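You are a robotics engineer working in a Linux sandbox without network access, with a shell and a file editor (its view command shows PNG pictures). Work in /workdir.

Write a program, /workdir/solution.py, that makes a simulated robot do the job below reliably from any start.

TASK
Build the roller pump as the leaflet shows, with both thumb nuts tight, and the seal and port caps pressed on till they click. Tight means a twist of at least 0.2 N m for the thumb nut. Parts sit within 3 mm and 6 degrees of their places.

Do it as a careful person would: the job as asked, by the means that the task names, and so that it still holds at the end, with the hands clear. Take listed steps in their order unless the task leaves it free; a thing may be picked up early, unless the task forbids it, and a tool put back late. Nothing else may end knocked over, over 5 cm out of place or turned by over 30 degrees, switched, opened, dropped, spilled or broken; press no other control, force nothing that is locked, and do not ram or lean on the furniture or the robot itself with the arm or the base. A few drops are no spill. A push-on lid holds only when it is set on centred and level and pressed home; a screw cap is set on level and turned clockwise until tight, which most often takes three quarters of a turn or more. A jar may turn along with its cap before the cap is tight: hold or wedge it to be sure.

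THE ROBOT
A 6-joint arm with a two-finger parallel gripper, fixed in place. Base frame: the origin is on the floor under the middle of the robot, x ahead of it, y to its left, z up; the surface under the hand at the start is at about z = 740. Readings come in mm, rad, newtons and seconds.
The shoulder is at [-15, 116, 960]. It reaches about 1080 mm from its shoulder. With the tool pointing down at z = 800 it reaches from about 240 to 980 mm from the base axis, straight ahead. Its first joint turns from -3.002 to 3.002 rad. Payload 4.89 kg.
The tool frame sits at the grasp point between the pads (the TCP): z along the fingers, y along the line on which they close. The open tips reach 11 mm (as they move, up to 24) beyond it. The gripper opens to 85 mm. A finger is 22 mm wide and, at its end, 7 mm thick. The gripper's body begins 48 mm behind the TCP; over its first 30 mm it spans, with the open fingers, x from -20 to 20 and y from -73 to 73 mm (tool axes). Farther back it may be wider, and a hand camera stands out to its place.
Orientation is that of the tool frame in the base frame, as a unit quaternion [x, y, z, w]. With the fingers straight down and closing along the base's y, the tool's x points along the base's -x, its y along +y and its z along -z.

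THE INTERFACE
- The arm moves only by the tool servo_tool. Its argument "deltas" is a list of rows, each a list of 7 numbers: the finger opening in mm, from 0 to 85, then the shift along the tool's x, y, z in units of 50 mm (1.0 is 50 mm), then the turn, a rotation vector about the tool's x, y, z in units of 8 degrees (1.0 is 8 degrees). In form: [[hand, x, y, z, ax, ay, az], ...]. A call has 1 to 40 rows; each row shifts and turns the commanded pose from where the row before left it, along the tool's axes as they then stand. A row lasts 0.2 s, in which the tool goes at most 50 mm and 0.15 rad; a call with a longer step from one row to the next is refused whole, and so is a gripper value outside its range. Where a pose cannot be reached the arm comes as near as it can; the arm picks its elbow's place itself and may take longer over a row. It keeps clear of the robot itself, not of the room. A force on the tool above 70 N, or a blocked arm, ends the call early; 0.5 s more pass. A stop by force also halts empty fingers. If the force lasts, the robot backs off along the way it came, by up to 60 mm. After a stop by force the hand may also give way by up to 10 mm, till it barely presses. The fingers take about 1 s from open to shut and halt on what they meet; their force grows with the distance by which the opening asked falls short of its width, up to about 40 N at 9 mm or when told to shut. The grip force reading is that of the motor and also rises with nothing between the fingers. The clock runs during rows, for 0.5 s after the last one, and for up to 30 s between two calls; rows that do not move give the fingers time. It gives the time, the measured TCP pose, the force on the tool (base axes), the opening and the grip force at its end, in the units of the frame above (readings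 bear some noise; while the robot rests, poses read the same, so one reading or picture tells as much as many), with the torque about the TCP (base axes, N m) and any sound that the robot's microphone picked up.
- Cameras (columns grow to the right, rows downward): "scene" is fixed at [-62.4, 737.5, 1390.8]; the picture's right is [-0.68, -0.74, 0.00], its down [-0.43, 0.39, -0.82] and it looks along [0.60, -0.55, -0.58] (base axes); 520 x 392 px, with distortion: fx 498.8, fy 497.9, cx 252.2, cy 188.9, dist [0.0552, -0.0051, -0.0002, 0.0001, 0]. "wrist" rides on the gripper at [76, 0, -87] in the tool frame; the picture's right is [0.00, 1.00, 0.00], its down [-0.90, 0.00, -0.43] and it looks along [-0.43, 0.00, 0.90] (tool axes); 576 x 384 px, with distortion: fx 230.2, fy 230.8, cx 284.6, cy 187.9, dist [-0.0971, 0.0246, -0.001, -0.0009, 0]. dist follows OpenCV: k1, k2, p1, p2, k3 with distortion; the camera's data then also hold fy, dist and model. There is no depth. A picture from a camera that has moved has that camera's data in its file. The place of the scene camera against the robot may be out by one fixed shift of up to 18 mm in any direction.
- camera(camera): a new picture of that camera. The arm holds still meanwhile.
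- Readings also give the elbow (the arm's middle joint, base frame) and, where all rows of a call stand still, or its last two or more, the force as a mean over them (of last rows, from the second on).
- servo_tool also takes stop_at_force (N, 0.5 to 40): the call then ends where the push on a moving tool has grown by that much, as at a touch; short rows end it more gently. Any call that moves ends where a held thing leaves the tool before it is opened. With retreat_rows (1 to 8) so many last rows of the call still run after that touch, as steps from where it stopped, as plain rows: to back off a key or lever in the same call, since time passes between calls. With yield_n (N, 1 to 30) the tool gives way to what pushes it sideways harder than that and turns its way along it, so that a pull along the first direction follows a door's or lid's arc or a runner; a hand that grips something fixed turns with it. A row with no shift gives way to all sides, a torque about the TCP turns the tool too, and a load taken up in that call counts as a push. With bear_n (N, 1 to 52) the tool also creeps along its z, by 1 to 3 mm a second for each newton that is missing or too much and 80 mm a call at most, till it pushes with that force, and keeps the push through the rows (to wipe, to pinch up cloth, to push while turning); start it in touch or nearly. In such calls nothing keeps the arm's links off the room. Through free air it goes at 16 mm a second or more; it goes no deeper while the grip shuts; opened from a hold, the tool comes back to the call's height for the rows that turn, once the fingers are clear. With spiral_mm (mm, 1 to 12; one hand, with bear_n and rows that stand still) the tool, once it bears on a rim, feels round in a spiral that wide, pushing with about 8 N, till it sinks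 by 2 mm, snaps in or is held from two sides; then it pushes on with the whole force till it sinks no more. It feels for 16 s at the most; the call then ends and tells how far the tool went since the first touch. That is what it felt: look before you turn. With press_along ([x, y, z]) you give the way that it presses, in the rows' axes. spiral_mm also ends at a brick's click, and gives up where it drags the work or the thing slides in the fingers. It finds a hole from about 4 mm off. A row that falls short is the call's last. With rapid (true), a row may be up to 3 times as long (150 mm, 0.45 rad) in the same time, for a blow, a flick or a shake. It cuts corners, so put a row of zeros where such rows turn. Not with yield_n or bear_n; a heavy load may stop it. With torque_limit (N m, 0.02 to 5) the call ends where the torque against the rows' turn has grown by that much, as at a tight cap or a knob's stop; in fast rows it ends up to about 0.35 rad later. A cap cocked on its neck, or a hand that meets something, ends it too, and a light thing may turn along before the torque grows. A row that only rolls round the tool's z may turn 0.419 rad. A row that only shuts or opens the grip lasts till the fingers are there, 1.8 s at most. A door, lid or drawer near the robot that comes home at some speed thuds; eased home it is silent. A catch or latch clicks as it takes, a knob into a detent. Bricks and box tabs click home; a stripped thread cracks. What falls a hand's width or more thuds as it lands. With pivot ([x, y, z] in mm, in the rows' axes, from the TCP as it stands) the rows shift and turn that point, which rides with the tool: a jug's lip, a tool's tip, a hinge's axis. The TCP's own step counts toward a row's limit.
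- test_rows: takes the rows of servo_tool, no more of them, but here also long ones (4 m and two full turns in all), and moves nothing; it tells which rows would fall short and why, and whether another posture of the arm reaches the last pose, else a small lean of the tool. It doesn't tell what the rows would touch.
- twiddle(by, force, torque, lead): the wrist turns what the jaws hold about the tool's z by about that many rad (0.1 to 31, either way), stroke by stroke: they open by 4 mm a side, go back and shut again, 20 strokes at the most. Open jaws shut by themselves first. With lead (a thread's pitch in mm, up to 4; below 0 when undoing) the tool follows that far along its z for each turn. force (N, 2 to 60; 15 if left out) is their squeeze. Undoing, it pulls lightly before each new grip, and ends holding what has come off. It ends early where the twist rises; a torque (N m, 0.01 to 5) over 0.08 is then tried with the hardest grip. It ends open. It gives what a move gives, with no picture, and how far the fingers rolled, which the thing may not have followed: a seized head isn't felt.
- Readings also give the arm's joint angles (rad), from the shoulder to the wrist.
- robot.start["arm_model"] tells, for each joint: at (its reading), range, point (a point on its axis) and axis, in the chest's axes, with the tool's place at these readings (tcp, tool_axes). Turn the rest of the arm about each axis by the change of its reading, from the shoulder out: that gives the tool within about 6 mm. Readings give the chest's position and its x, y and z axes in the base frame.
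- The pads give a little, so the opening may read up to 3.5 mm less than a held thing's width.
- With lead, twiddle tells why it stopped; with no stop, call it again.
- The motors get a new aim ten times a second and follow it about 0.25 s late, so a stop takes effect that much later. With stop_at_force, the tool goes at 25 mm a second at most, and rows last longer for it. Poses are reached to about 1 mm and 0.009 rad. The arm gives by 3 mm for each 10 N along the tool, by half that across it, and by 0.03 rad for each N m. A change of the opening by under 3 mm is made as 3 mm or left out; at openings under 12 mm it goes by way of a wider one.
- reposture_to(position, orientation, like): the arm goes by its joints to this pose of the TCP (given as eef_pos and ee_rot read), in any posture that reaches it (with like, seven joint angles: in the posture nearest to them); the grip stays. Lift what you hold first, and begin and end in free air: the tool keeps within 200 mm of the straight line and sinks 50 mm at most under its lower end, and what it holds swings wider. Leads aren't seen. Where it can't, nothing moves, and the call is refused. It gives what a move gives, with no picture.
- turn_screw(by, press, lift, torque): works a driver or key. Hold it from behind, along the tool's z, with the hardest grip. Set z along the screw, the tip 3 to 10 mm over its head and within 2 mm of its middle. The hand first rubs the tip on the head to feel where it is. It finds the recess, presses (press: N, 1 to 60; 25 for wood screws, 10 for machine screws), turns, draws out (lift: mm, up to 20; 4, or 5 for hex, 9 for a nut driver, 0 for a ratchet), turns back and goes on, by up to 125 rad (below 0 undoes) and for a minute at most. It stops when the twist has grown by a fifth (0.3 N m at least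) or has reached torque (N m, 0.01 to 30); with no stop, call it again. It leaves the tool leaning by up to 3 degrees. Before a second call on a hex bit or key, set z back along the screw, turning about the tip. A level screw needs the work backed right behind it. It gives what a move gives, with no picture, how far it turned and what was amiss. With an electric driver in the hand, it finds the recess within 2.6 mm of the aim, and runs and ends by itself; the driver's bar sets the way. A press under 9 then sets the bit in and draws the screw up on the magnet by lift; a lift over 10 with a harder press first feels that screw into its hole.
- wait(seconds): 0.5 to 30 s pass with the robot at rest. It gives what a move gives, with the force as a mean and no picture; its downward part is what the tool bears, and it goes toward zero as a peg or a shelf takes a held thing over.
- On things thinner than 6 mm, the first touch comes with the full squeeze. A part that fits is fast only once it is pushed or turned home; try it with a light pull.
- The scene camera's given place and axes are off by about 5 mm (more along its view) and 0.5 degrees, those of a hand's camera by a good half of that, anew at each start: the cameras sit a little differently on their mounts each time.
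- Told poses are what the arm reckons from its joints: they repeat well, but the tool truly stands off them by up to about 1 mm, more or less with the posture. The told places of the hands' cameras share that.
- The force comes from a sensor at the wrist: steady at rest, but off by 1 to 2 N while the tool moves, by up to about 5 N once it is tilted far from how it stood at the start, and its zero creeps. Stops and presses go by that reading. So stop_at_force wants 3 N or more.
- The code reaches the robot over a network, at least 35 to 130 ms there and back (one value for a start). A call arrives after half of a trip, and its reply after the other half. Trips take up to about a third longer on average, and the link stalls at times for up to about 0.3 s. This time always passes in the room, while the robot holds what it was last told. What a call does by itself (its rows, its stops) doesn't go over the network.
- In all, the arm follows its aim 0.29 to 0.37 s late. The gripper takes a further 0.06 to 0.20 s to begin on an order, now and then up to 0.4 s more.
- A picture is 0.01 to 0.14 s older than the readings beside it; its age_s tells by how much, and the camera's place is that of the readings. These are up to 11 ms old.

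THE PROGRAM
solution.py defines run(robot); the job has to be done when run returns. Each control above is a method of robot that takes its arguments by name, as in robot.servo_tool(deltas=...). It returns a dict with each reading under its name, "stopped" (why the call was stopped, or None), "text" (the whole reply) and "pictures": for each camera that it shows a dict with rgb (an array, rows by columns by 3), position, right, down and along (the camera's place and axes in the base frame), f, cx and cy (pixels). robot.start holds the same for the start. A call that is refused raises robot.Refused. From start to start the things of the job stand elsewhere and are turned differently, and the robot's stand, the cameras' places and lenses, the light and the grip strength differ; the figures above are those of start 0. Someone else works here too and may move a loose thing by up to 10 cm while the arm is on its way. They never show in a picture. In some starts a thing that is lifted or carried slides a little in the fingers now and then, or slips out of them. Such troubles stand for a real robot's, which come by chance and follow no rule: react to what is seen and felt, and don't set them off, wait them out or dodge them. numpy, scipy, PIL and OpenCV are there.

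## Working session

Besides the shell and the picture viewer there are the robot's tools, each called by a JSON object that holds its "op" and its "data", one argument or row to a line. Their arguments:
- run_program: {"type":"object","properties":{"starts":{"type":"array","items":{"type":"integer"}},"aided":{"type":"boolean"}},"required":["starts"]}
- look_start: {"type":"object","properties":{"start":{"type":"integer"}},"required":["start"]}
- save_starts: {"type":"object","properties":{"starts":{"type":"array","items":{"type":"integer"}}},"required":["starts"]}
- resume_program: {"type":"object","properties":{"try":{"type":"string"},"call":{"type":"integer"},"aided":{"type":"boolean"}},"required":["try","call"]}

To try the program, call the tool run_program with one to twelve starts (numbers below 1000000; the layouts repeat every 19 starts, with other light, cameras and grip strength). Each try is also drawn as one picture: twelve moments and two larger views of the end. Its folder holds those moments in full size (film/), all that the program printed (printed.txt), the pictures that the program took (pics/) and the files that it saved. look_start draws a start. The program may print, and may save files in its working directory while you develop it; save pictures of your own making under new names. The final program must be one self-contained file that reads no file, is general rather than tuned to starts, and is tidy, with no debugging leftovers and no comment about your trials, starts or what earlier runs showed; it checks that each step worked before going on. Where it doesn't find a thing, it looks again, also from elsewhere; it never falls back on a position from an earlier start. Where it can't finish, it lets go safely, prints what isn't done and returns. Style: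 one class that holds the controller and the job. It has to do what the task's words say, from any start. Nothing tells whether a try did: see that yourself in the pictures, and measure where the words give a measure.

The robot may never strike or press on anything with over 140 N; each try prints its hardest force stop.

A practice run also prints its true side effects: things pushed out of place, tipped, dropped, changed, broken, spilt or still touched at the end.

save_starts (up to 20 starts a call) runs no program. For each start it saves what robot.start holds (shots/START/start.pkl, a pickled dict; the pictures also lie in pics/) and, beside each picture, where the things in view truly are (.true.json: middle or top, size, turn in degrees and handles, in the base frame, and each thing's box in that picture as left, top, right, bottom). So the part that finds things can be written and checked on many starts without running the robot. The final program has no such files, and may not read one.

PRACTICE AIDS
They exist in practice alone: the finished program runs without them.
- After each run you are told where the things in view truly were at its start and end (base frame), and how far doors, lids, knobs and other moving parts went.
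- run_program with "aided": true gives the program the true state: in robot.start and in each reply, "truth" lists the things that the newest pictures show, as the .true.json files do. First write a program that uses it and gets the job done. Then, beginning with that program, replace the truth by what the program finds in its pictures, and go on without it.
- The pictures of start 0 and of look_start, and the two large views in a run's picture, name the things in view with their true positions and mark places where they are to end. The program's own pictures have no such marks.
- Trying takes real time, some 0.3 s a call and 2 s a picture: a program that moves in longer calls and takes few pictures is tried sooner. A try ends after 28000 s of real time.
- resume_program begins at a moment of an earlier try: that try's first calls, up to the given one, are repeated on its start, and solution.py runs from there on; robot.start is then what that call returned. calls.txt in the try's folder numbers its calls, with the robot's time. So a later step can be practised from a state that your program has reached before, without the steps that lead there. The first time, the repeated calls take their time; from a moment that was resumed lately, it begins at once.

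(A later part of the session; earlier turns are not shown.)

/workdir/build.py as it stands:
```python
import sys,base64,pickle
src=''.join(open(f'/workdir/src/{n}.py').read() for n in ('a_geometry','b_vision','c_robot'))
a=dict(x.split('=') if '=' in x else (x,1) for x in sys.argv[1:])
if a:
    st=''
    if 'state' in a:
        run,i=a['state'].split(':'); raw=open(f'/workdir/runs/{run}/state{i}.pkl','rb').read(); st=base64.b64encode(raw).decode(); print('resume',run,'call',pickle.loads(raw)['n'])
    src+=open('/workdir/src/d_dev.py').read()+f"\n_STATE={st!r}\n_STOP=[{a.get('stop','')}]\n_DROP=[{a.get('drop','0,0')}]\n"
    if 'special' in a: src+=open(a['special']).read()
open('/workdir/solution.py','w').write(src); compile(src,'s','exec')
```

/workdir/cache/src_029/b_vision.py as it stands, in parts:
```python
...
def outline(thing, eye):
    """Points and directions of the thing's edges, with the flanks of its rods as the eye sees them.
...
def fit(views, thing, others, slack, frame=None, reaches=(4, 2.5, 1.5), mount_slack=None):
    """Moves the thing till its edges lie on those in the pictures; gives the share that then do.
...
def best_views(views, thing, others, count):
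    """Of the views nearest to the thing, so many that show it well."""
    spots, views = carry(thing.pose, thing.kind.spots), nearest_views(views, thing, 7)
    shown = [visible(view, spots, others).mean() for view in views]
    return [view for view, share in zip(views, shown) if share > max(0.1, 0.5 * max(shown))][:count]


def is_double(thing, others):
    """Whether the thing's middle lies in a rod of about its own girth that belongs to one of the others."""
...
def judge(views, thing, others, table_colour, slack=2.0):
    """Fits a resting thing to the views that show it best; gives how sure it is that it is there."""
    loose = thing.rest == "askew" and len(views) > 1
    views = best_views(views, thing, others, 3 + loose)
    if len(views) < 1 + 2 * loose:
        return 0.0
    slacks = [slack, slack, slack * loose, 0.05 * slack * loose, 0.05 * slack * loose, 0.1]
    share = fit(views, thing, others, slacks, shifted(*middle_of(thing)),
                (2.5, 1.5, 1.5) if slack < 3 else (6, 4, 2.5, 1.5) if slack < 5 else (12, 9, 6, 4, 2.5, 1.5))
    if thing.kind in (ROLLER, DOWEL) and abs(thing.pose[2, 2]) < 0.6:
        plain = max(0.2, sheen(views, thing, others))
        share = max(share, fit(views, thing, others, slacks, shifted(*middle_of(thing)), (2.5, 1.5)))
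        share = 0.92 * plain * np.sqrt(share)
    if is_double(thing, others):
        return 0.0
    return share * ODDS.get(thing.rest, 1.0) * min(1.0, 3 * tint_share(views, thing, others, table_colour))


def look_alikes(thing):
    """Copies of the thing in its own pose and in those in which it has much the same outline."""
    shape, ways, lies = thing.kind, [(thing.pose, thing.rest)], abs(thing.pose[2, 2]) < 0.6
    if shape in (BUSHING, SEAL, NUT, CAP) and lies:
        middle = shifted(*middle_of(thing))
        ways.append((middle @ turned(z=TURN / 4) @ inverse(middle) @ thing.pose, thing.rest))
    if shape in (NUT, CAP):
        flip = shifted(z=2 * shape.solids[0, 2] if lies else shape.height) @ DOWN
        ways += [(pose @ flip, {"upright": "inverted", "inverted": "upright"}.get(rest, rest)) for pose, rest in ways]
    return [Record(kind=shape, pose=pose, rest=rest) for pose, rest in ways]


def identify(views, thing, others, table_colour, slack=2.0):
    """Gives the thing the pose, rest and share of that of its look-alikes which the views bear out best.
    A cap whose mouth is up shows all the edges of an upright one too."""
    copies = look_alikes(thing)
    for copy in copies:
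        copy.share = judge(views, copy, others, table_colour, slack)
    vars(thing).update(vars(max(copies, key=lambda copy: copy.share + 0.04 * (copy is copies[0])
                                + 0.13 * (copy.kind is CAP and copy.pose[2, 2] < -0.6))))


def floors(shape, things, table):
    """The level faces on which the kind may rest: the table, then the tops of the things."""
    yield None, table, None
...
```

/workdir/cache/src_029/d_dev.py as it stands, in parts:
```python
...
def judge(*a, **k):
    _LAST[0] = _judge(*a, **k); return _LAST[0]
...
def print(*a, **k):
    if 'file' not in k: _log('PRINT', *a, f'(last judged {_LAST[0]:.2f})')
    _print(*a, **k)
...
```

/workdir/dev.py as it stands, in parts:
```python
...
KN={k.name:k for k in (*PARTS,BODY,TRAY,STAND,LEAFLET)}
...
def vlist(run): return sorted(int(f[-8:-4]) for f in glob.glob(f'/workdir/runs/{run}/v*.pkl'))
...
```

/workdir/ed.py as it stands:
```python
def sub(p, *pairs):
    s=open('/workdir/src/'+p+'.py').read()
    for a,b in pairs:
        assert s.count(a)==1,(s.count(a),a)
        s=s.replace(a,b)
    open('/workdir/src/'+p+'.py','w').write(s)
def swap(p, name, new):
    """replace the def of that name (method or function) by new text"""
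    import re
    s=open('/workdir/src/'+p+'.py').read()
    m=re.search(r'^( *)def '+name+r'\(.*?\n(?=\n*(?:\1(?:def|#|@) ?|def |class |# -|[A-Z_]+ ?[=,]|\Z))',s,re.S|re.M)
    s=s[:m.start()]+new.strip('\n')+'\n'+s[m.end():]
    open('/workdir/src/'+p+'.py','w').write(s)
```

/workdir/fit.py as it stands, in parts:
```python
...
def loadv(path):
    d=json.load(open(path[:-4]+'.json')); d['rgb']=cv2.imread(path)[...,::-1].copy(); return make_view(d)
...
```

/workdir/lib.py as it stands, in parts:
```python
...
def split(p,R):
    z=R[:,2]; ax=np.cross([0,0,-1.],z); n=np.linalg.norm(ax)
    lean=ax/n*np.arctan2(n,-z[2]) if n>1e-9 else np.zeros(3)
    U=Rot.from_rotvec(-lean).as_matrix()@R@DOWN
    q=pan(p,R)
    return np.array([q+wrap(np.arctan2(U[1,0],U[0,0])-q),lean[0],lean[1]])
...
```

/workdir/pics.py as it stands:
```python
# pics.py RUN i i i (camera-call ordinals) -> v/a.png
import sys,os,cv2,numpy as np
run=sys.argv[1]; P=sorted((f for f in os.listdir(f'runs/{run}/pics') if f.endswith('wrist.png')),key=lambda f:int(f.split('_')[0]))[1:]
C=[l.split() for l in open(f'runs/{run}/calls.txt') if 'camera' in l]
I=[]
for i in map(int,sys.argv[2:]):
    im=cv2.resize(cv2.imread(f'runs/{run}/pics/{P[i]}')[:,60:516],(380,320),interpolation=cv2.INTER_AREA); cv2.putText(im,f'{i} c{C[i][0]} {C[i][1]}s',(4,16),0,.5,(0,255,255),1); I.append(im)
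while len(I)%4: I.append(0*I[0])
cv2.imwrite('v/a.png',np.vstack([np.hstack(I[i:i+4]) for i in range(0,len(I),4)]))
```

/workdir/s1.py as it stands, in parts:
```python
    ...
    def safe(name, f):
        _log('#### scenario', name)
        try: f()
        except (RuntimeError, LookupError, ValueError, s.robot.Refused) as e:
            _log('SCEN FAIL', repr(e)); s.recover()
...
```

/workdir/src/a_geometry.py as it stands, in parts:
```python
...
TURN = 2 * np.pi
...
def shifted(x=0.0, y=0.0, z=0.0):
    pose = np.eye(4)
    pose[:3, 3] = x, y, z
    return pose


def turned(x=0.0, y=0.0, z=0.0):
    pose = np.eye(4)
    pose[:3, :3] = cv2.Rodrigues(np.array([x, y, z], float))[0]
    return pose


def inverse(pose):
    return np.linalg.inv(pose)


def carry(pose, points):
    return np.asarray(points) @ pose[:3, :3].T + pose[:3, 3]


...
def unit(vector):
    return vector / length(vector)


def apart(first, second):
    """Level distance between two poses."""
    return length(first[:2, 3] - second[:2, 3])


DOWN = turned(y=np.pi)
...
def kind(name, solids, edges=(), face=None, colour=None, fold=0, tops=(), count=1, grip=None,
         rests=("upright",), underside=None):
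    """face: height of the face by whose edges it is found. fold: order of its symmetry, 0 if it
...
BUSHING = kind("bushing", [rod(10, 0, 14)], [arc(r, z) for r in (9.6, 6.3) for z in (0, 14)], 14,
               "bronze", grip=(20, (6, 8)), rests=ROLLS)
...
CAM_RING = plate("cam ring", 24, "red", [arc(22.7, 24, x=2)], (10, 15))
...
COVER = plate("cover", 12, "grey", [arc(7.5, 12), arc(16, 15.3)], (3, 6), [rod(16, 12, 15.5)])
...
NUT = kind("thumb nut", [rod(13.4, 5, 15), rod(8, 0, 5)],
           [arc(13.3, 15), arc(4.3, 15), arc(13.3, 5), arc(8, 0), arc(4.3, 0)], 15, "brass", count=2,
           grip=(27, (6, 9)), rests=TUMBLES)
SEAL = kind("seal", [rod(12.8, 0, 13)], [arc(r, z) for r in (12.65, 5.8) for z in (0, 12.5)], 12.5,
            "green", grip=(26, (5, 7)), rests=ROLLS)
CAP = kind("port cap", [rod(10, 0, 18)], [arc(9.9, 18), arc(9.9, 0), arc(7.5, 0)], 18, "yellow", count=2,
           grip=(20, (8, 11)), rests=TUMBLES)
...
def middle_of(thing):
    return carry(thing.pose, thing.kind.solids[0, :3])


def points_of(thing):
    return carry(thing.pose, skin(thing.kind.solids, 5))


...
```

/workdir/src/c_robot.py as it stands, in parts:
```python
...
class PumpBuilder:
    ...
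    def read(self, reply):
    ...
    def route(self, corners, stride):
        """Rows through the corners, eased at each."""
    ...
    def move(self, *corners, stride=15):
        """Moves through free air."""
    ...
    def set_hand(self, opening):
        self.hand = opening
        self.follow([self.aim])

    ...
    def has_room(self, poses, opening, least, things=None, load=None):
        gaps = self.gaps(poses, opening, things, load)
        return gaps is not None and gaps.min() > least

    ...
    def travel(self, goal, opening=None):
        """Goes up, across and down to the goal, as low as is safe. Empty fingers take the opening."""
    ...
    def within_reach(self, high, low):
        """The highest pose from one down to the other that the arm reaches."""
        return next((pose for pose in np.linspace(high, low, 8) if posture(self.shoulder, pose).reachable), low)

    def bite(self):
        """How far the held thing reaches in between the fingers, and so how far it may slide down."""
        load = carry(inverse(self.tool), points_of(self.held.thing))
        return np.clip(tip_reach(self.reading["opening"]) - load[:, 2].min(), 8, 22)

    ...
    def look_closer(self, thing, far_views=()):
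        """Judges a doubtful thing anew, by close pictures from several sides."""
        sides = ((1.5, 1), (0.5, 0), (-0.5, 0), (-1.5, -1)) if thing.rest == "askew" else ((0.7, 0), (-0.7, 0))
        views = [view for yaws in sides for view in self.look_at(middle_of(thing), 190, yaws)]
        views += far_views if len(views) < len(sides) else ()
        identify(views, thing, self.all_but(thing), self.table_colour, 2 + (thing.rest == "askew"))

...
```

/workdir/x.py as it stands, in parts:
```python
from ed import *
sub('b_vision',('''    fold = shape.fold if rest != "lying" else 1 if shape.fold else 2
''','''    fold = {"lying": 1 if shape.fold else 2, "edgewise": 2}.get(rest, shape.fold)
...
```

```bash
cd /workdir && cat > e.py <<'EOF'
from ed import *
swap('c_robot','travel','''    def travel(self, goal, opening=0):
        """Goes up, across and down to the goal, as low as is safe. Empty fingers take the opening once they are up."""
        widths, load, hang = np.linspace(self.hand, opening, 5), None, 25
        if self.held:
            widths, load = [self.reading["opening"]], carry(inverse(self.tool), points_of(self.held.thing))
            hang = max(hang, -(load @ self.tool[2, :3]).min())
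            load = np.vstack([load, load - self.bite() * self.tool[2, :3]])
        height = max(self.aim[2, 3], goal[2, 3], self.table + 100 + hang if apart(self.aim, goal) > 40 else 0)
        for extra, inward in sorted(product(range(0, 200, 15), (0, 60, 130)), key=sum):
            ends = [shifted(z=height + extra - pose[2, 3]) @ pose for pose in (self.aim, goal)]
            drawn = [shifted(*inward * unit((self.shoulder - end[:3, 3])[:2])) @ end for end in ends if inward]
            corners = [self.within_reach(ends[0], self.aim), *drawn, self.within_reach(ends[1], goal)]
            if (all(self.has_room(corners[:1], width, 6, load=load) for width in set(widths))
                    and self.has_room(self.route(corners, 25), widths[-1], 6, load=load)):
                if not self.held and opening != self.hand:
                    self.move(corners[0], stride=30)
                    self.set_hand(opening)
                self.move(*corners, goal, stride=30 if self.held else 45)
                return
        raise RuntimeError("no free way there")
''')
swap('b_vision','look_alikes','''def look_alikes(thing):
    """Copies of the thing in its own pose and in those in which it has much the same outline."""
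    shape, ways, lies = thing.kind, [(thing.pose, thing.rest)], abs(thing.pose[2, 2]) < 0.6
    if shape in (BUSHING, SEAL, NUT, CAP) and lies:
        middle = shifted(*middle_of(thing))
        ways.append((middle @ turned(z=TURN / 4) @ inverse(middle) @ thing.pose, thing.rest))
    if shape in (NUT, CAP) or shape in (CAM_RING, COVER) and not lies:
        flip = shifted(z=2 * shape.solids[0, 2] if lies else shape.height) @ DOWN
        ways += [(pose @ flip, {"upright": "inverted", "inverted": "upright"}.get(rest, rest)) for pose, rest in ways]
    return [Record(kind=shape, pose=pose, rest=rest) for pose, rest in ways]
''')
swap('b_vision','identify','''def identify(views, thing, others, table_colour, slack=2.0):
    """Gives the thing the pose, rest and share of that of its look-alikes which the views bear out best.
    A cap whose mouth is up shows all the edges of an upright one too."""
    def merit(copy):
        kept = copy is copies[0] and not copy.kind.tops
        return copy.share + 0.04 * kept + 0.13 * (copy.kind is CAP and copy.pose[2, 2] < -0.6)

    copies = look_alikes(thing)
    for copy in copies:
        copy.share = judge(views, copy, others, table_colour, slack)
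    vars(thing).update(vars(max(copies, key=merit)))
''')
sub('b_vision',('''    if is_double(thing, others):
        return 0.0
    return share *''','''    if is_double(thing, others):
        return 0.0
    if thing.kind is COVER and thing.pose[2, 2] < -0.6:
        share *= 0.86  # its underside has no edge that its top lacks
    return share *'''))
EOF
python3 e.py; cat > t36.py <<'EOF'
# identify on plates from the right and the wrong side, resting or askew
from ep import *
import pickle,re
S=pickle.load(open('cache/plates.pkl','rb')); R={}
S+=[('028_start69','cover',(760,250,814,-90,0),[n for n in vlist('028_start69') if 853<n<=873])]
for run,name,key,ns in S:
    K=KN[name]; V=[loadv(run,n) for n in ns]; inv=key[4]>90
    tc=np.array([float(x) for x in re.search(r'colour \[([^\]]*)\]',open(f'runs/{run}/dev.log').read()).group(1).split()])
    o=[t for t in V[-1].things if t.kind is not K]
    T=[Record(kind=K,rest='askew',pose=shifted(*key[:3])@turned(z=np.radians(key[3])+yaw)@(DOWN if inv else np.eye(4))@shifted(z=-K.height/2)) for yaw in (0,np.pi)]
    t=max(T,key=lambda t:fit(best_views(V,t,[],3),t,[],[2,2,1,0,0,.1]))
    for askew in (0,1)[:1+(len(V)>2)]:
        for wrong in (0,1):
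            u=Record(kind=K,pose=t.pose@(shifted(z=K.height)@DOWN if wrong else np.eye(4)),rest='askew' if askew else ('upright','inverted')[inv^wrong])
            identify(V,u,o,tc,2+askew); ok=(u.pose[2,2]<0)==inv
            if u.share: R.setdefault((name,inv,askew),[]).append((ok,u.share))
            if not ok and u.share: print(run,name,key,askew,wrong,u.share)
for k,a in R.items(): a=np.array(a); print(k,len(a),a.mean(0),a.min(0))
print(u.share,u.pose[:3,2:].T)
EOF
python3 t36.py
```

```text
('cover', False, 0) 122 [1.   0.94] [1.   0.83]
('cover', False, 1) 96 [1.   0.84] [1.   0.75]
('cam ring', False, 0) 108 [1.   0.99] [1.   0.94]
('cam ring', False, 1) 72 [1.   0.89] [1.   0.86]
('cam ring', True, 0) 2 [1.   0.95] [1.   0.95]
('cover', True, 0) 10 [1.   0.81] [1.   0.79]
('cover', True, 1) 10 [1.   0.77] [1.   0.76]
0.7917583918372071 [[ -0.01  -0.     1.  ]
 [760.7  249.67 805.38]]
```

```bash
cd /workdir; n=$(grep -c camera runs/029_start84/calls.txt); python3 pics.py 029_start84 $(seq $((n-16)) $((n-1)))
```

```text
(no output)
```

View /workdir/v/a.png

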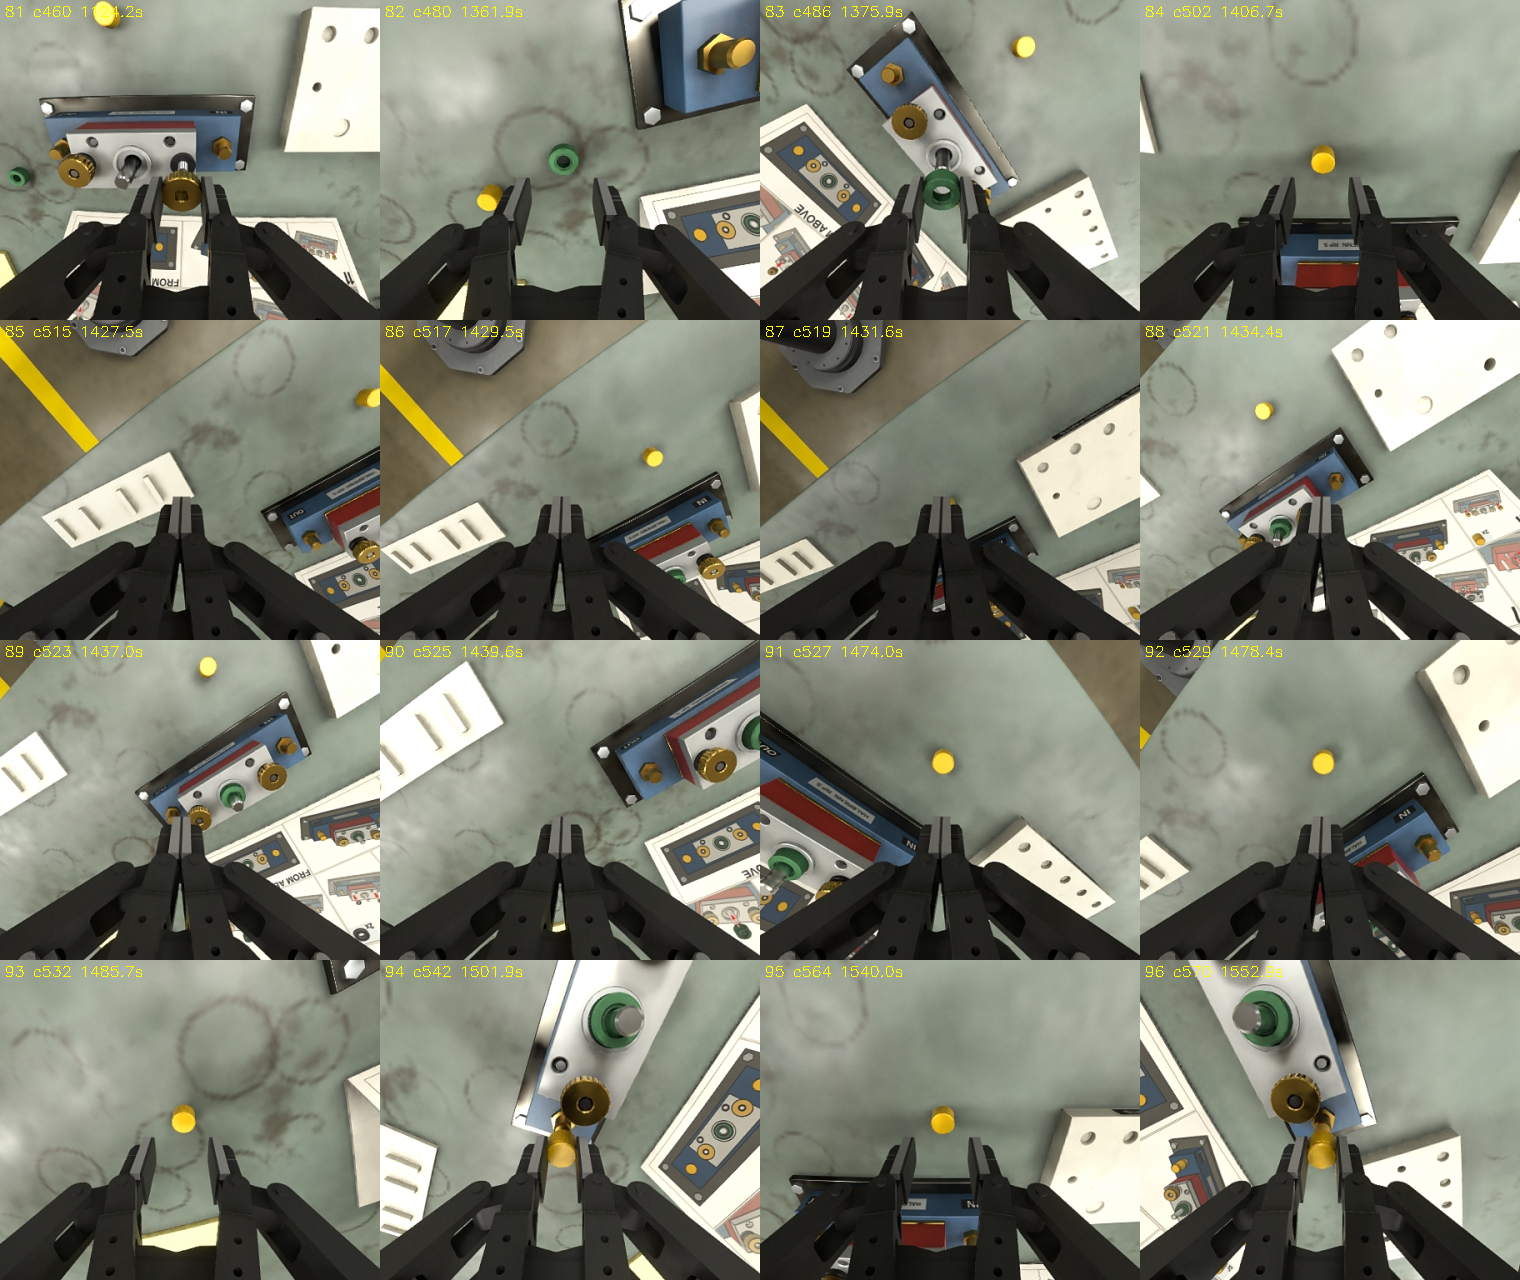

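```bash
cd /workdir && python3 build.py dev && awk 'length>120{print FILENAME": "FNR": "length}' src/[abc]*.py
```

```text
(no output)
```

{"op": "run_program", "data": {
  "starts": [71,75,83,86,87,88,89,90,91,92,93,94],
  "aided": true
}}

```text
start 71: the program ran to its end; ended at 1571 s after 648 calls; force stops 0; side effects: none; picture: runs/032_start71/film.png
truly, at the start (base frame, mm): bronze bushing middle [610.0, 549.0, 747.0], turned 58.0 degrees; pump dowel middle [724.0, 580.0, 773.0], turned -89.0 degrees; pump dowel middle [727.0, 404.0, 773.0], turned -89.0 degrees; pump rotor middle [587.0, 303.0, 782.0], turned 171.0 degrees; pump roller middle [524.0, 309.0, 752.0], turned -114.0 degrees; pump roller middle [552.0, 373.0, 752.0], turned 113.0 degrees; pump roller middle [808.0, 501.0, 752.0], turned -37.0 degrees; pump roller middle [805.0, 283.0, 760.0], turned -66.0 degrees; pump roller middle [843.0, 520.0, 752.0], turned -130.0 degrees; brass wear plate middle [591.0, -24.0, 756.0], turned -75.0 degrees; cam ring middle [884.0, -188.0, 752.0], turned -87.0 degrees; pump cover middle [599.0, 183.0, 748.0], turned 79.0 degrees; thick washer middle [615.0, -113.0, 756.0], turned -75.0 degrees; thick washer middle [628.0, -161.0, 756.0], turned -75.0 degrees; thumb nut middle [781.0, -55.0, 747.0], turned 17.0 degrees; port cap middle [707.0, -309.0, 749.0], turned 7.0 degrees
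truly, at the end (base frame, mm): pump dowel middle [741.0, 167.0, 789.0], turned -150.0 degrees; pump dowel middle [741.0, 233.0, 789.0], turned -79.0 degrees; pump rotor middle [760.0, 199.0, 808.0], turned 125.0 degrees; brass wear plate middle [760.0, 200.0, 780.0], turned -90.0 degrees; cam ring middle [760.0, 200.0, 794.0], turned -90.0 degrees; pump cover middle [760.0, 200.0, 814.0], turned -90.0 degrees; thick washer middle [760.0, 156.0, 820.0], turned -76.0 degrees; thumb nut middle [760.0, 244.0, 829.0], turned 35.0 degrees; port cap middle [760.0, 116.0, 795.0], turned 107.0 degrees; thumb nut middle [760.0, 156.0, 829.0], turned -85.0 degrees; port cap middle [760.0, 284.0, 795.0], turned -7.0 degrees; shaft seal middle [760.0, 200.0, 825.0], turned 116.0 degrees; leaflet middle [993.0, 197.0, 873.0], turned -77.0 degrees; parts board middle [727.0, 492.0, 750.0], turned -89.0 degrees
The pump is built.

start 75: the program ran to its end; ended at 1672 s after 674 calls; force stops 0; side effects: none; picture: runs/032_start75/film.png
truly, at the start (base frame, mm): bronze bushing middle [726.0, 293.0, 747.0], turned -130.0 degrees; pump dowel middle [754.0, 567.0, 773.0], turned -90.0 degrees; pump dowel middle [754.0, 391.0, 773.0], turned -90.0 degrees; pump rotor middle [694.0, 198.0, 782.0], turned 56.0 degrees; pump roller middle [739.0, 326.0, 746.0], turned 88.0 degrees; pump roller middle [760.0, 628.0, 752.0], turned -100.0 degrees; pump roller middle [914.0, 279.0, 752.0], turned 100.0 degrees; pump roller middle [702.0, 627.0, 752.0], turned -14.0 degrees; pump roller middle [602.0, 388.0, 752.0], turned -15.0 degrees; brass wear plate middle [617.0, 43.0, 756.0], turned -83.0 degrees; cam ring middle [720.0, 14.0, 752.0], turned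 -91.0 degrees; pump cover middle [818.0, -231.0, 748.0], turned -105.0 degrees; thick washer middle [628.0, -49.0, 756.0], turned -83.0 degrees; thick washer middle [635.0, -98.0, 756.0], turned -83.0 degrees; thumb nut middle [917.0, 11.0, 747.0], turned 135.0 degrees; port cap middle [722.0, -130.0, 749.0], turned -69.0 degrees
truly, at the end (base frame, mm): pump dowel middle [791.0, 233.0, 789.0], turned -92.0 degrees; pump dowel middle [791.0, 167.0, 789.0], turned -131.0 degrees; pump rotor middle [810.0, 200.0, 808.0], turned 54.0 degrees; brass wear plate middle [810.0, 200.0, 780.0], turned -90.0 degrees; cam ring middle [810.0, 200.0, 794.0], turned -90.0 degrees; pump cover middle [810.0, 200.0, 814.0], turned -90.0 degrees; thick washer middle [810.0, 156.0, 820.0], turned -64.0 degrees; thumb nut middle [810.0, 156.0, 829.0], turned 123.0 degrees; port cap middle [810.0, 116.0, 795.0], turned -119.0 degrees; thumb nut middle [810.0, 244.0, 829.0], turned -146.0 degrees; port cap middle [810.0, 284.0, 795.0], turned 36.0 degrees; shaft seal middle [810.0, 200.0, 825.0], turned 53.0 degrees; parts board middle [756.0, 479.0, 750.0], turned -90.0 degrees; leaflet middle [1071.0, 211.0, 873.0], turned -94.0 degrees; plate rest middle [624.0, -6.0, 747.0], turned -83.0 degrees
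The pump is built.

start 83: the program ran to its end; ended at 1654 s after 663 calls; force stops 0; side effects: none; picture: runs/032_start83/film.png
truly, at the start (base frame, mm): bronze bushing middle [779.0, 352.0, 747.0], turned -3.0 degrees; pump dowel middle [554.0, 464.0, 773.0], turned -72.0 degrees; pump dowel middle [609.0, 297.0, 773.0], turned -72.0 degrees; pump rotor middle [867.0, 435.0, 782.0], turned -83.0 degrees; pump roller middle [610.0, 190.0, 752.0], turned -92.0 degrees; pump roller middle [497.0, 227.0, 752.0], turned 49.0 degrees; pump roller middle [803.0, 390.0, 752.0], turned 134.0 degrees; pump roller middle [489.0, 125.0, 752.0], turned -150.0 degrees; pump roller middle [644.0, 136.0, 752.0], turned 52.0 degrees; brass wear plate middle [520.0, -27.0, 756.0], turned -85.0 degrees; cam ring middle [695.0, -117.0, 752.0], turned 114.0 degrees; pump cover middle [569.0, -339.0, 748.0], turned -99.0 degrees; thick washer middle [528.0, -119.0, 756.0], turned -85.0 degrees; thick washer middle [533.0, -169.0, 756.0], turned -85.0 degrees; thumb nut middle [518.0, -228.0, 747.0], turned -174.0 degrees; port cap middle [616.0, 37.0, 749.0], turned 9.0 degrees
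truly, at the end (base frame, mm): pump dowel middle [691.0, 183.0, 789.0], turned -83.0 degrees; pump dowel middle [691.0, 117.0, 790.0], turned -121.0 degrees; pump rotor middle [710.0, 151.0, 808.0], turned -90.0 degrees; brass wear plate middle [710.0, 150.0, 780.0], turned -89.0 degrees; cam ring middle [710.0, 150.0, 794.0], turned -89.0 degrees; pump cover middle [710.0, 150.0, 814.0], turned -90.0 degrees; thick washer middle [710.0, 106.0, 820.0], turned -63.0 degrees; thumb nut middle [710.0, 194.0, 829.0], turned -134.0 degrees; port cap middle [710.0, 234.0, 795.0], turned 99.0 degrees; thumb nut middle [710.0, 106.0, 829.0], turned 53.0 degrees; port cap middle [710.0, 66.0, 795.0], turned -179.0 degrees; shaft seal middle [710.0, 150.0, 825.0], turned 7.0 degrees; parts board middle [583.0, 381.0, 750.0], turned -72.0 degrees; leaflet middle [1014.0, 117.0, 873.0], turned -90.0 degrees; plate rest middle [525.0, -77.0, 747.0], turned -85.0 degrees
the fingers missed the thumb nut; trying again
The pump is built.

start 86: the program ran to its end; ended at 1469 s after 590 calls; force stops 0; side effects: none; picture: runs/032_start86/film.png
truly, at the start (base frame, mm): bronze bushing middle [425.0, 434.0, 747.0], turned 127.0 degrees; pump dowel middle [541.0, 532.0, 773.0], turned -77.0 degrees; pump dowel middle [580.0, 360.0, 773.0], turned -77.0 degrees; pump rotor middle [750.0, 356.0, 782.0], turned -37.0 degrees; pump roller middle [472.0, 549.0, 752.0], turned -99.0 degrees; pump roller middle [696.0, 603.0, 752.0], turned -84.0 degrees; pump roller middle [581.0, 264.0, 752.0], turned 39.0 degrees; pump roller middle [634.0, 607.0, 752.0], turned 91.0 degrees; pump roller middle [730.0, 446.0, 752.0], turned 161.0 degrees; brass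 wear plate middle [579.0, -37.0, 756.0], turned -95.0 degrees; cam ring middle [473.0, 62.0, 752.0], turned -99.0 degrees; pump cover middle [743.0, -12.0, 748.0], turned -103.0 degrees; thick washer middle [571.0, -129.0, 756.0], turned -95.0 degrees; thick washer middle [567.0, -179.0, 756.0], turned -95.0 degrees; thumb nut middle [760.0, 245.0, 747.0], turned -19.0 degrees; port cap middle [767.0, -135.0, 749.0], turned 57.0 degrees
truly, at the end (base frame, mm): pump dowel middle [641.0, 167.0, 789.0], turned -147.0 degrees; pump dowel middle [641.0, 233.0, 789.0], turned -57.0 degrees; pump rotor middle [660.0, 200.0, 808.0], turned -18.0 degrees; brass wear plate middle [660.0, 200.0, 780.0], turned -90.0 degrees; cam ring middle [660.0, 200.0, 794.0], turned -90.0 degrees; pump cover middle [660.0, 200.0, 814.0], turned -90.0 degrees; thick washer middle [660.0, 156.0, 820.0], turned -55.0 degrees; thumb nut middle [660.0, 156.0, 829.0], turned -28.0 degrees; port cap middle [660.0, 116.0, 795.0], turned 147.0 degrees; thumb nut middle [660.0, 244.0, 829.0], turned 38.0 degrees; port cap middle [660.0, 284.0, 795.0], turned -103.0 degrees; shaft seal middle [660.0, 200.0, 825.0], turned 62.0 degrees; parts board middle [562.0, 446.0, 750.0], turned -77.0 degrees; leaflet middle [960.0, 158.0, 873.0], turned -101.0 degrees; plate rest middle [578.0, -88.0, 747.0], turned -97.0 degrees
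The pump is built.

start 87: the program ran to its end; ended at 1597 s after 595 calls; force stops 0; side effects: none; picture: runs/032_start87/film.png
truly, at the start (base frame, mm): bronze bushing middle [551.0, 332.0, 747.0], turned 92.0 degrees; pump dowel middle [650.0, 513.0, 773.0], turned -90.0 degrees; pump dowel middle [650.0, 337.0, 773.0], turned -90.0 degrees; pump rotor middle [811.0, 471.0, 782.0], turned 85.0 degrees; pump roller middle [535.0, 294.0, 752.0], turned 157.0 degrees; pump roller middle [539.0, 544.0, 752.0], turned -177.0 degrees; pump roller middle [788.0, 338.0, 752.0], turned -166.0 degrees; pump roller middle [758.0, 347.0, 752.0], turned 113.0 degrees; pump roller middle [470.0, 322.0, 752.0], turned -178.0 degrees; brass wear plate middle [533.0, -48.0, 756.0], turned -85.0 degrees; cam ring middle [745.0, -98.0, 752.0], turned -103.0 degrees; pump cover middle [818.0, 242.0, 748.0], turned -73.0 degrees; thick washer middle [541.0, -140.0, 756.0], turned -85.0 degrees; thick washer middle [546.0, -189.0, 756.0], turned -85.0 degrees; thumb nut middle [614.0, 14.0, 747.0], turned 83.0 degrees; port cap middle [597.0, -275.0, 749.0], turned 148.0 degrees
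truly, at the end (base frame, mm): pump dowel middle [691.0, 183.0, 789.0], turned -90.0 degrees; pump dowel middle [691.0, 117.0, 789.0], turned -150.0 degrees; pump rotor middle [710.0, 149.0, 808.0], turned 54.0 degrees; brass wear plate middle [710.0, 150.0, 780.0], turned -90.0 degrees; cam ring middle [710.0, 150.0, 794.0], turned -90.0 degrees; pump cover middle [710.0, 150.0, 814.0], turned -90.0 degrees; thumb nut middle [710.0, 106.0, 829.0], turned 87.0 degrees; port cap middle [710.0, 66.0, 795.0], turned 118.0 degrees; thumb nut middle [710.0, 194.0, 829.0], turned 3.0 degrees; port cap middle [710.0, 234.0, 795.0], turned -65.0 degrees; shaft seal middle [710.0, 150.0, 825.0], turned -8.0 degrees; parts board middle [652.0, 425.0, 750.0], turned -90.0 degrees; leaflet middle [984.0, 150.0, 873.0], turned -92.0 degrees; plate rest middle [537.0, -99.0, 747.0], turned -85.0 degrees
The pump is built.

start 88: the program ran to its end; ended at 2239 s after 888 calls; force stops 0; side effects: none; picture: runs/032_start88/film.png
truly, at the start (base frame, mm): bronze bushing middle [520.0, 284.0, 747.0], turned -152.0 degrees; pump dowel middle [762.0, 591.0, 773.0], turned -87.0 degrees; pump dowel middle [770.0, 415.0, 773.0], turned -87.0 degrees; pump rotor middle [708.0, 665.0, 782.0], turned -9.0 degrees; pump roller middle [852.0, 427.0, 752.0], turned -140.0 degrees; pump roller middle [589.0, 368.0, 752.0], turned 125.0 degrees; pump roller middle [718.0, 242.0, 760.0], turned -110.0 degrees; pump roller middle [873.0, 216.0, 752.0], turned -9.0 degrees; pump roller middle [824.0, 261.0, 752.0], turned 135.0 degrees; brass wear plate middle [609.0, 13.0, 756.0], turned -97.0 degrees; cam ring middle [728.0, -256.0, 752.0], turned 37.0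 degrees; pump cover middle [876.0, -33.0, 748.0], turned 1.0 degrees; thick washer middle [597.0, -78.0, 756.0], turned -97.0 degrees; thick washer middle [591.0, -128.0, 756.0], turned -97.0 degrees; thumb nut middle [629.0, 283.0, 747.0], turned -84.0 degrees; port cap middle [732.0, -113.0, 749.0], turned -41.0 degrees
truly, at the end (base frame, mm): pump dowel middle [741.0, 283.0, 789.0], turned -97.0 degrees; pump dowel middle [741.0, 217.0, 789.0], turned -137.0 degrees; pump rotor middle [760.0, 250.0, 808.0], turned -18.0 degrees; brass wear plate middle [760.0, 250.0, 780.0], turned -90.0 degrees; cam ring middle [760.0, 250.0, 794.0], turned -90.0 degrees; pump cover middle [760.0, 250.0, 814.0], turned -90.0 degrees; thick washer middle [760.0, 206.0, 820.0], turned -79.0 degrees; thumb nut middle [760.0, 294.0, 829.0], turned -93.0 degrees; port cap middle [760.0, 334.0, 795.0], turned 49.0 degrees; thumb nut middle [760.0, 206.0, 829.0], turned -141.0 degrees; port cap middle [760.0, 166.0, 795.0], turned -150.0 degrees; shaft seal middle [760.0, 250.0, 825.0], turned 37.0 degrees; parts board middle [768.0, 503.0, 750.0], turned -87.0 degrees; leaflet middle [1026.0, 341.0, 873.0], turned -86.0 degrees
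the wear plate slipped; trying again
The pump is built.

start 89: the program ran to its end; ended at 2286 s after 870 calls; force stops 0; side effects: none; picture: runs/032_start89/film.png
truly, at the start (base frame, mm): bronze bushing middle [734.0, 544.0, 747.0], turned 66.0 degrees; pump dowel middle [800.0, 463.0, 773.0], turned -90.0 degrees; pump dowel middle [800.0, 287.0, 773.0], turned -90.0 degrees; pump rotor middle [665.0, 469.0, 782.0], turned 110.0 degrees; pump roller middle [755.0, 167.0, 752.0], turned -81.0 degrees; pump roller middle [902.0, 494.0, 752.0], turned -121.0 degrees; pump roller middle [923.0, 208.0, 752.0], turned 134.0 degrees; pump roller middle [740.0, 31.0, 752.0], turned 47.0 degrees; pump roller middle [694.0, 402.0, 752.0], turned 134.0 degrees; brass wear plate middle [684.0, -97.0, 756.0], turned -69.0 degrees; cam ring middle [720.0, 106.0, 752.0], turned -12.0 degrees; pump cover middle [1080.0, -123.0, 748.0], turned 93.0 degrees; thick washer middle [717.0, -183.0, 756.0], turned -69.0 degrees; thick washer middle [734.0, -230.0, 756.0], turned -69.0 degrees; thumb nut middle [848.0, -348.0, 747.0], turned 21.0 degrees; port cap middle [845.0, -140.0, 749.0], turned -77.0 degrees
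truly, at the end (base frame, mm): pump dowel middle [841.0, 133.0, 789.0], turned -79.0 degrees; pump dowel middle [841.0, 67.0, 789.0], turned -128.0 degrees; pump rotor middle [860.0, 99.0, 808.0], turned 54.0 degrees; brass wear plate middle [860.0, 100.0, 780.0], turned -90.0 degrees; cam ring middle [860.0, 100.0, 794.0], turned -90.0 degrees; pump cover middle [860.0, 100.0, 814.0], turned -90.0 degrees; thick washer middle [860.0, 56.0, 820.0], turned -70.0 degrees; thumb nut middle [860.0, 56.0, 829.0], turned 46.0 degrees; port cap middle [860.0, 16.0, 795.0], turned -127.0 degrees; thumb nut middle [860.0, 144.0, 829.0], turned -49.0 degrees; port cap middle [860.0, 184.0, 795.0], turned -107.0 degrees; shaft seal middle [860.0, 100.0, 825.0], turned 138.0 degrees; parts board middle [802.0, 375.0, 750.0], turned -90.0 degrees; leaflet middle [1129.0, 213.0, 873.0], turned -94.0 degrees; plate rest middle [702.0, -142.0, 747.0], turned -69.0 degrees
the cam ring isn't where it was; trying again
the roller slipped; trying again
the roller slipped; trying again
The pump is built.

start 90: the program ran to its end; ended at 2090 s after 802 calls; force stops 0; side effects: none; picture: runs/032_start90/film.png
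truly, at the start (base frame, mm): bronze bushing middle [610.0, 549.0, 747.0], turned 58.0 degrees; pump dowel middle [724.0, 580.0, 773.0], turned -89.0 degrees; pump dowel middle [727.0, 404.0, 773.0], turned -89.0 degrees; pump rotor middle [587.0, 303.0, 782.0], turned 171.0 degrees; pump roller middle [524.0, 309.0, 752.0], turned -114.0 degrees; pump roller middle [552.0, 373.0, 752.0], turned 113.0 degrees; pump roller middle [808.0, 501.0, 752.0], turned -37.0 degrees; pump roller middle [805.0, 283.0, 760.0], turned -66.0 degrees; pump roller middle [843.0, 520.0, 752.0], turned -130.0 degrees; brass wear plate middle [591.0, -24.0, 756.0], turned -75.0 degrees; cam ring middle [884.0, -188.0, 752.0], turned -87.0 degrees; pump cover middle [599.0, 183.0, 748.0], turned 79.0 degrees; thick washer middle [615.0, -113.0, 756.0], turned -75.0 degrees; thick washer middle [628.0, -161.0, 756.0], turned -75.0 degrees; thumb nut middle [781.0, -55.0, 747.0], turned 17.0 degrees; port cap middle [707.0, -309.0, 749.0], turned 7.0 degrees
truly, at the end (base frame, mm): pump dowel middle [741.0, 233.0, 790.0], turned -89.0 degrees; pump dowel middle [741.0, 167.0, 789.0], turned -139.0 degrees; pump rotor middle [760.0, 200.0, 808.0], turned 125.0 degrees; brass wear plate middle [761.0, 200.0, 780.0], turned -90.0 degrees; cam ring middle [760.0, 200.0, 794.0], turned -90.0 degrees; pump cover middle [760.0, 200.0, 814.0], turned -90.0 degrees; thick washer middle [760.0, 156.0, 820.0], turned -77.0 degrees; thumb nut middle [760.0, 244.0, 829.0], turned 91.0 degrees; port cap middle [760.0, 284.0, 795.0], turned 117.0 degrees; thumb nut middle [760.0, 156.0, 829.0], turned -34.0 degrees; port cap middle [760.0, 116.0, 795.0], turned -157.0 degrees; shaft seal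 middle [760.0, 200.0, 825.0], turned 136.0 degrees; leaflet middle [993.0, 197.0, 873.0], turned -77.0 degrees; parts board middle [727.0, 492.0, 750.0], turned -89.0 degrees
the roller slipped; trying again
the fingers missed the roller; trying again
the thumb nut slipped; trying again
The pump is built.

start 91: the program ran to its end; ended at 1641 s after 677 calls; force stops 0; side effects: none; picture: runs/032_start91/film.png
truly, at the start (base frame, mm): bronze bushing middle [869.0, 124.0, 747.0], turned -88.0 degrees; pump dowel middle [737.0, 401.0, 773.0], turned -72.0 degrees; pump dowel middle [790.0, 233.0, 773.0], turned -72.0 degrees; pump rotor middle [575.0, 315.0, 782.0], turned -122.0 degrees; pump roller middle [722.0, 52.0, 760.0], turned -27.0 degrees; pump roller middle [858.0, 158.0, 752.0], turned -48.0 degrees; pump roller middle [616.0, 404.0, 752.0], turned 132.0 degrees; pump roller middle [832.0, 91.0, 746.0], turned -88.0 degrees; pump roller middle [876.0, 245.0, 752.0], turned -102.0 degrees; brass wear plate middle [587.0, -247.0, 756.0], turned -86.0 degrees; cam ring middle [738.0, -205.0, 752.0], turned 87.0 degrees; pump cover middle [610.0, -64.0, 748.0], turned 51.0 degrees; thick washer middle [593.0, -339.0, 756.0], turned -86.0 degrees; thick washer middle [596.0, -389.0, 756.0], turned -86.0 degrees; thumb nut middle [867.0, -319.0, 747.0], turned 102.0 degrees; port cap middle [635.0, -472.0, 749.0], turned 165.0 degrees
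truly, at the end (base frame, mm): pump dowel middle [741.0, 33.0, 789.0], turned -62.0 degrees; pump dowel middle [741.0, -33.0, 789.0], turned -103.0 degrees; pump rotor middle [760.0, 0.0, 808.0], turned -162.0 degrees; brass wear plate middle [760.0, 0.0, 780.0], turned -90.0 degrees; cam ring middle [760.0, 0.0, 794.0], turned -90.0 degrees; pump cover middle [760.0, 0.0, 814.0], turned -90.0 degrees; thick washer middle [760.0, -44.0, 820.0], turned -60.0 degrees; thumb nut middle [760.0, -44.0, 829.0], turned 119.0 degrees; port cap middle [760.0, -84.0, 795.0], turned 145.0 degrees; thumb nut middle [760.0, 44.0, 829.0], turned -55.0 degrees; port cap middle [760.0, 84.0, 795.0], turned 46.0 degrees; shaft seal middle [760.0, 0.0, 825.0], turned 32.0 degrees; parts board middle [765.0, 318.0, 750.0], turned -72.0 degrees; leaflet middle [1058.0, -12.0, 873.0], turned -85.0 degrees
The pump is built.

start 92: the program ran to its end; ended at 1692 s after 652 calls; force stops 0; side effects: none; picture: runs/032_start92/film.png
truly, at the start (base frame, mm): bronze bushing middle [489.0, 248.0, 759.0], turned -118.0 degrees; pump dowel middle [650.0, 563.0, 773.0], turned -90.0 degrees; pump dowel middle [650.0, 387.0, 773.0], turned -90.0 degrees; pump rotor middle [522.0, 374.0, 782.0], turned 158.0 degrees; pump roller middle [761.0, 407.0, 752.0], turned -126.0 degrees; pump roller middle [623.0, 609.0, 752.0], turned -160.0 degrees; pump roller middle [823.0, 242.0, 752.0], turned 32.0 degrees; pump roller middle [514.0, 607.0, 752.0], turned 75.0 degrees; pump roller middle [494.0, 135.0, 752.0], turned -149.0 degrees; brass wear plate middle [678.0, -53.0, 756.0], turned -116.0 degrees; cam ring middle [617.0, 142.0, 752.0], turned -97.0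 degrees; pump cover middle [514.0, 231.0, 748.0], turned -67.0 degrees; thick washer middle [638.0, -136.0, 756.0], turned -116.0 degrees; thick washer middle [616.0, -181.0, 756.0], turned -116.0 degrees; thumb nut middle [718.0, -281.0, 747.0], turned -168.0 degrees; port cap middle [501.0, 77.0, 749.0], turned -91.0 degrees
truly, at the end (base frame, mm): pump dowel middle [691.0, 167.0, 789.0], turned -160.0 degrees; pump dowel middle [691.0, 233.0, 789.0], turned -80.0 degrees; pump rotor middle [710.0, 199.0, 808.0], turned 128.0 degrees; brass wear plate middle [710.0, 200.0, 780.0], turned -90.0 degrees; cam ring middle [710.0, 200.0, 794.0], turned -90.0 degrees; pump cover middle [710.0, 200.0, 814.0], turned -90.0 degrees; thumb nut middle [710.0, 156.0, 829.0], turned -138.0 degrees; port cap middle [710.0, 284.0, 795.0], turned 9.0 degrees; thumb nut middle [710.0, 244.0, 829.0], turned -82.0 degrees; port cap middle [710.0, 116.0, 795.0], turned -15.0 degrees; shaft seal middle [710.0, 200.0, 825.0], turned -41.0 degrees; parts board middle [652.0, 475.0, 750.0], turned -90.0 degrees; leaflet middle [1015.0, 185.0, 873.0], turned -108.0 degrees; plate rest middle [656.0, -98.0, 747.0], turned -116.0 degrees
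the port cap isn't where it was; trying again
The pump is built.

start 93: the program ran to its end; ended at 1532 s after 604 calls; force stops 0; side effects: none; picture: runs/032_start93/film.png
truly, at the start (base frame, mm): bronze bushing middle [418.0, 282.0, 747.0], turned 81.0 degrees; pump dowel middle [701.0, 588.0, 773.0], turned -114.0 degrees; pump dowel middle [629.0, 427.0, 773.0], turned -114.0 degrees; pump rotor middle [472.0, 431.0, 782.0], turned -90.0 degrees; pump roller middle [464.0, 321.0, 752.0], turned 119.0 degrees; pump roller middle [615.0, 204.0, 760.0], turned -64.0 degrees; pump roller middle [529.0, 633.0, 752.0], turned 10.0 degrees; pump roller middle [480.0, 492.0, 752.0], turned -113.0 degrees; pump roller middle [787.0, 265.0, 752.0], turned 112.0 degrees; brass wear plate middle [480.0, -48.0, 756.0], turned -87.0 degrees; cam ring middle [683.0, -35.0, 752.0], turned 70.0 degrees; pump cover middle [761.0, 149.0, 748.0], turned 109.0 degrees; thick washer middle [485.0, -140.0, 756.0], turned -87.0 degrees; thick washer middle [487.0, -189.0, 756.0], turned -87.0 degrees; thumb nut middle [635.0, -167.0, 747.0], turned -130.0 degrees; port cap middle [698.0, -153.0, 749.0], turned 127.0 degrees
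truly, at the end (base frame, mm): pump dowel middle [641.0, 167.0, 789.0], turned -174.0 degrees; pump dowel middle [641.0, 233.0, 789.0], turned -115.0 degrees; pump rotor middle [660.0, 201.0, 808.0], turned -88.0 degrees; brass wear plate middle [660.0, 200.0, 780.0], turned -90.0 degrees; cam ring middle [660.0, 200.0, 794.0], turned -90.0 degrees; pump cover middle [660.0, 200.0, 814.0], turned -90.0 degrees; thick washer middle [660.0, 156.0, 820.0], turned -76.0 degrees; thumb nut middle [660.0, 244.0, 829.0], turned -93.0 degrees; port cap middle [660.0, 116.0, 795.0], turned -143.0 degrees; thumb nut middle [660.0, 156.0, 829.0], turned 10.0 degrees; port cap middle [660.0, 284.0, 795.0], turned -91.0 degrees; shaft seal middle [660.0, 200.0, 825.0], turned 112.0 degrees; parts board middle [667.0, 507.0, 750.0], turned -114.0 degrees; leaflet middle [946.0, 286.0, 873.0], turned -98.0 degrees
The pump is built.

start 94: the program ran to its end; ended at 1781 s after 705 calls; force stops 0; side effects: none; picture: runs/032_start94/film.png
truly, at the start (base frame, mm): bronze bushing middle [726.0, 293.0, 747.0], turned -130.0 degrees; pump dowel middle [754.0, 567.0, 773.0], turned -90.0 degrees; pump dowel middle [754.0, 391.0, 773.0], turned -90.0 degrees; pump rotor middle [694.0, 198.0, 782.0], turned 56.0 degrees; pump roller middle [739.0, 326.0, 746.0], turned 88.0 degrees; pump roller middle [760.0, 628.0, 752.0], turned -100.0 degrees; pump roller middle [914.0, 279.0, 752.0], turned 100.0 degrees; pump roller middle [702.0, 627.0, 752.0], turned -14.0 degrees; pump roller middle [602.0, 388.0, 752.0], turned -15.0 degrees; brass wear plate middle [617.0, 43.0, 756.0], turned -83.0 degrees; cam ring middle [720.0, 14.0, 752.0], turned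 -91.0 degrees; pump cover middle [818.0, -231.0, 748.0], turned -105.0 degrees; thick washer middle [628.0, -49.0, 756.0], turned -83.0 degrees; thick washer middle [635.0, -98.0, 756.0], turned -83.0 degrees; thumb nut middle [917.0, 11.0, 747.0], turned 135.0 degrees; port cap middle [722.0, -130.0, 749.0], turned -69.0 degrees
truly, at the end (base frame, mm): pump dowel middle [791.0, 167.0, 789.0], turned -150.0 degrees; pump dowel middle [791.0, 233.0, 789.0], turned -80.0 degrees; pump rotor middle [810.0, 200.0, 808.0], turned 53.0 degrees; brass wear plate middle [810.0, 200.0, 780.0], turned -90.0 degrees; cam ring middle [810.0, 200.0, 794.0], turned -90.0 degrees; pump cover middle [810.0, 200.0, 814.0], turned -90.0 degrees; thick washer middle [811.0, 156.0, 820.0], turned -64.0 degrees; thumb nut middle [810.0, 244.0, 829.0], turned 143.0 degrees; port cap middle [810.0, 116.0, 795.0], turned -119.0 degrees; thumb nut middle [810.0, 156.0, 829.0], turned -152.0 degrees; port cap middle [810.0, 284.0, 795.0], turned 36.0 degrees; shaft seal middle [810.0, 200.0, 825.0], turned 53.0 degrees; parts board middle [756.0, 479.0, 750.0], turned -90.0 degrees; leaflet middle [1071.0, 211.0, 873.0], turned -94.0 degrees; plate rest middle [624.0, -5.0, 747.0], turned -83.0 degrees
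the cam ring isn't where it was; trying again
The pump is built.
```

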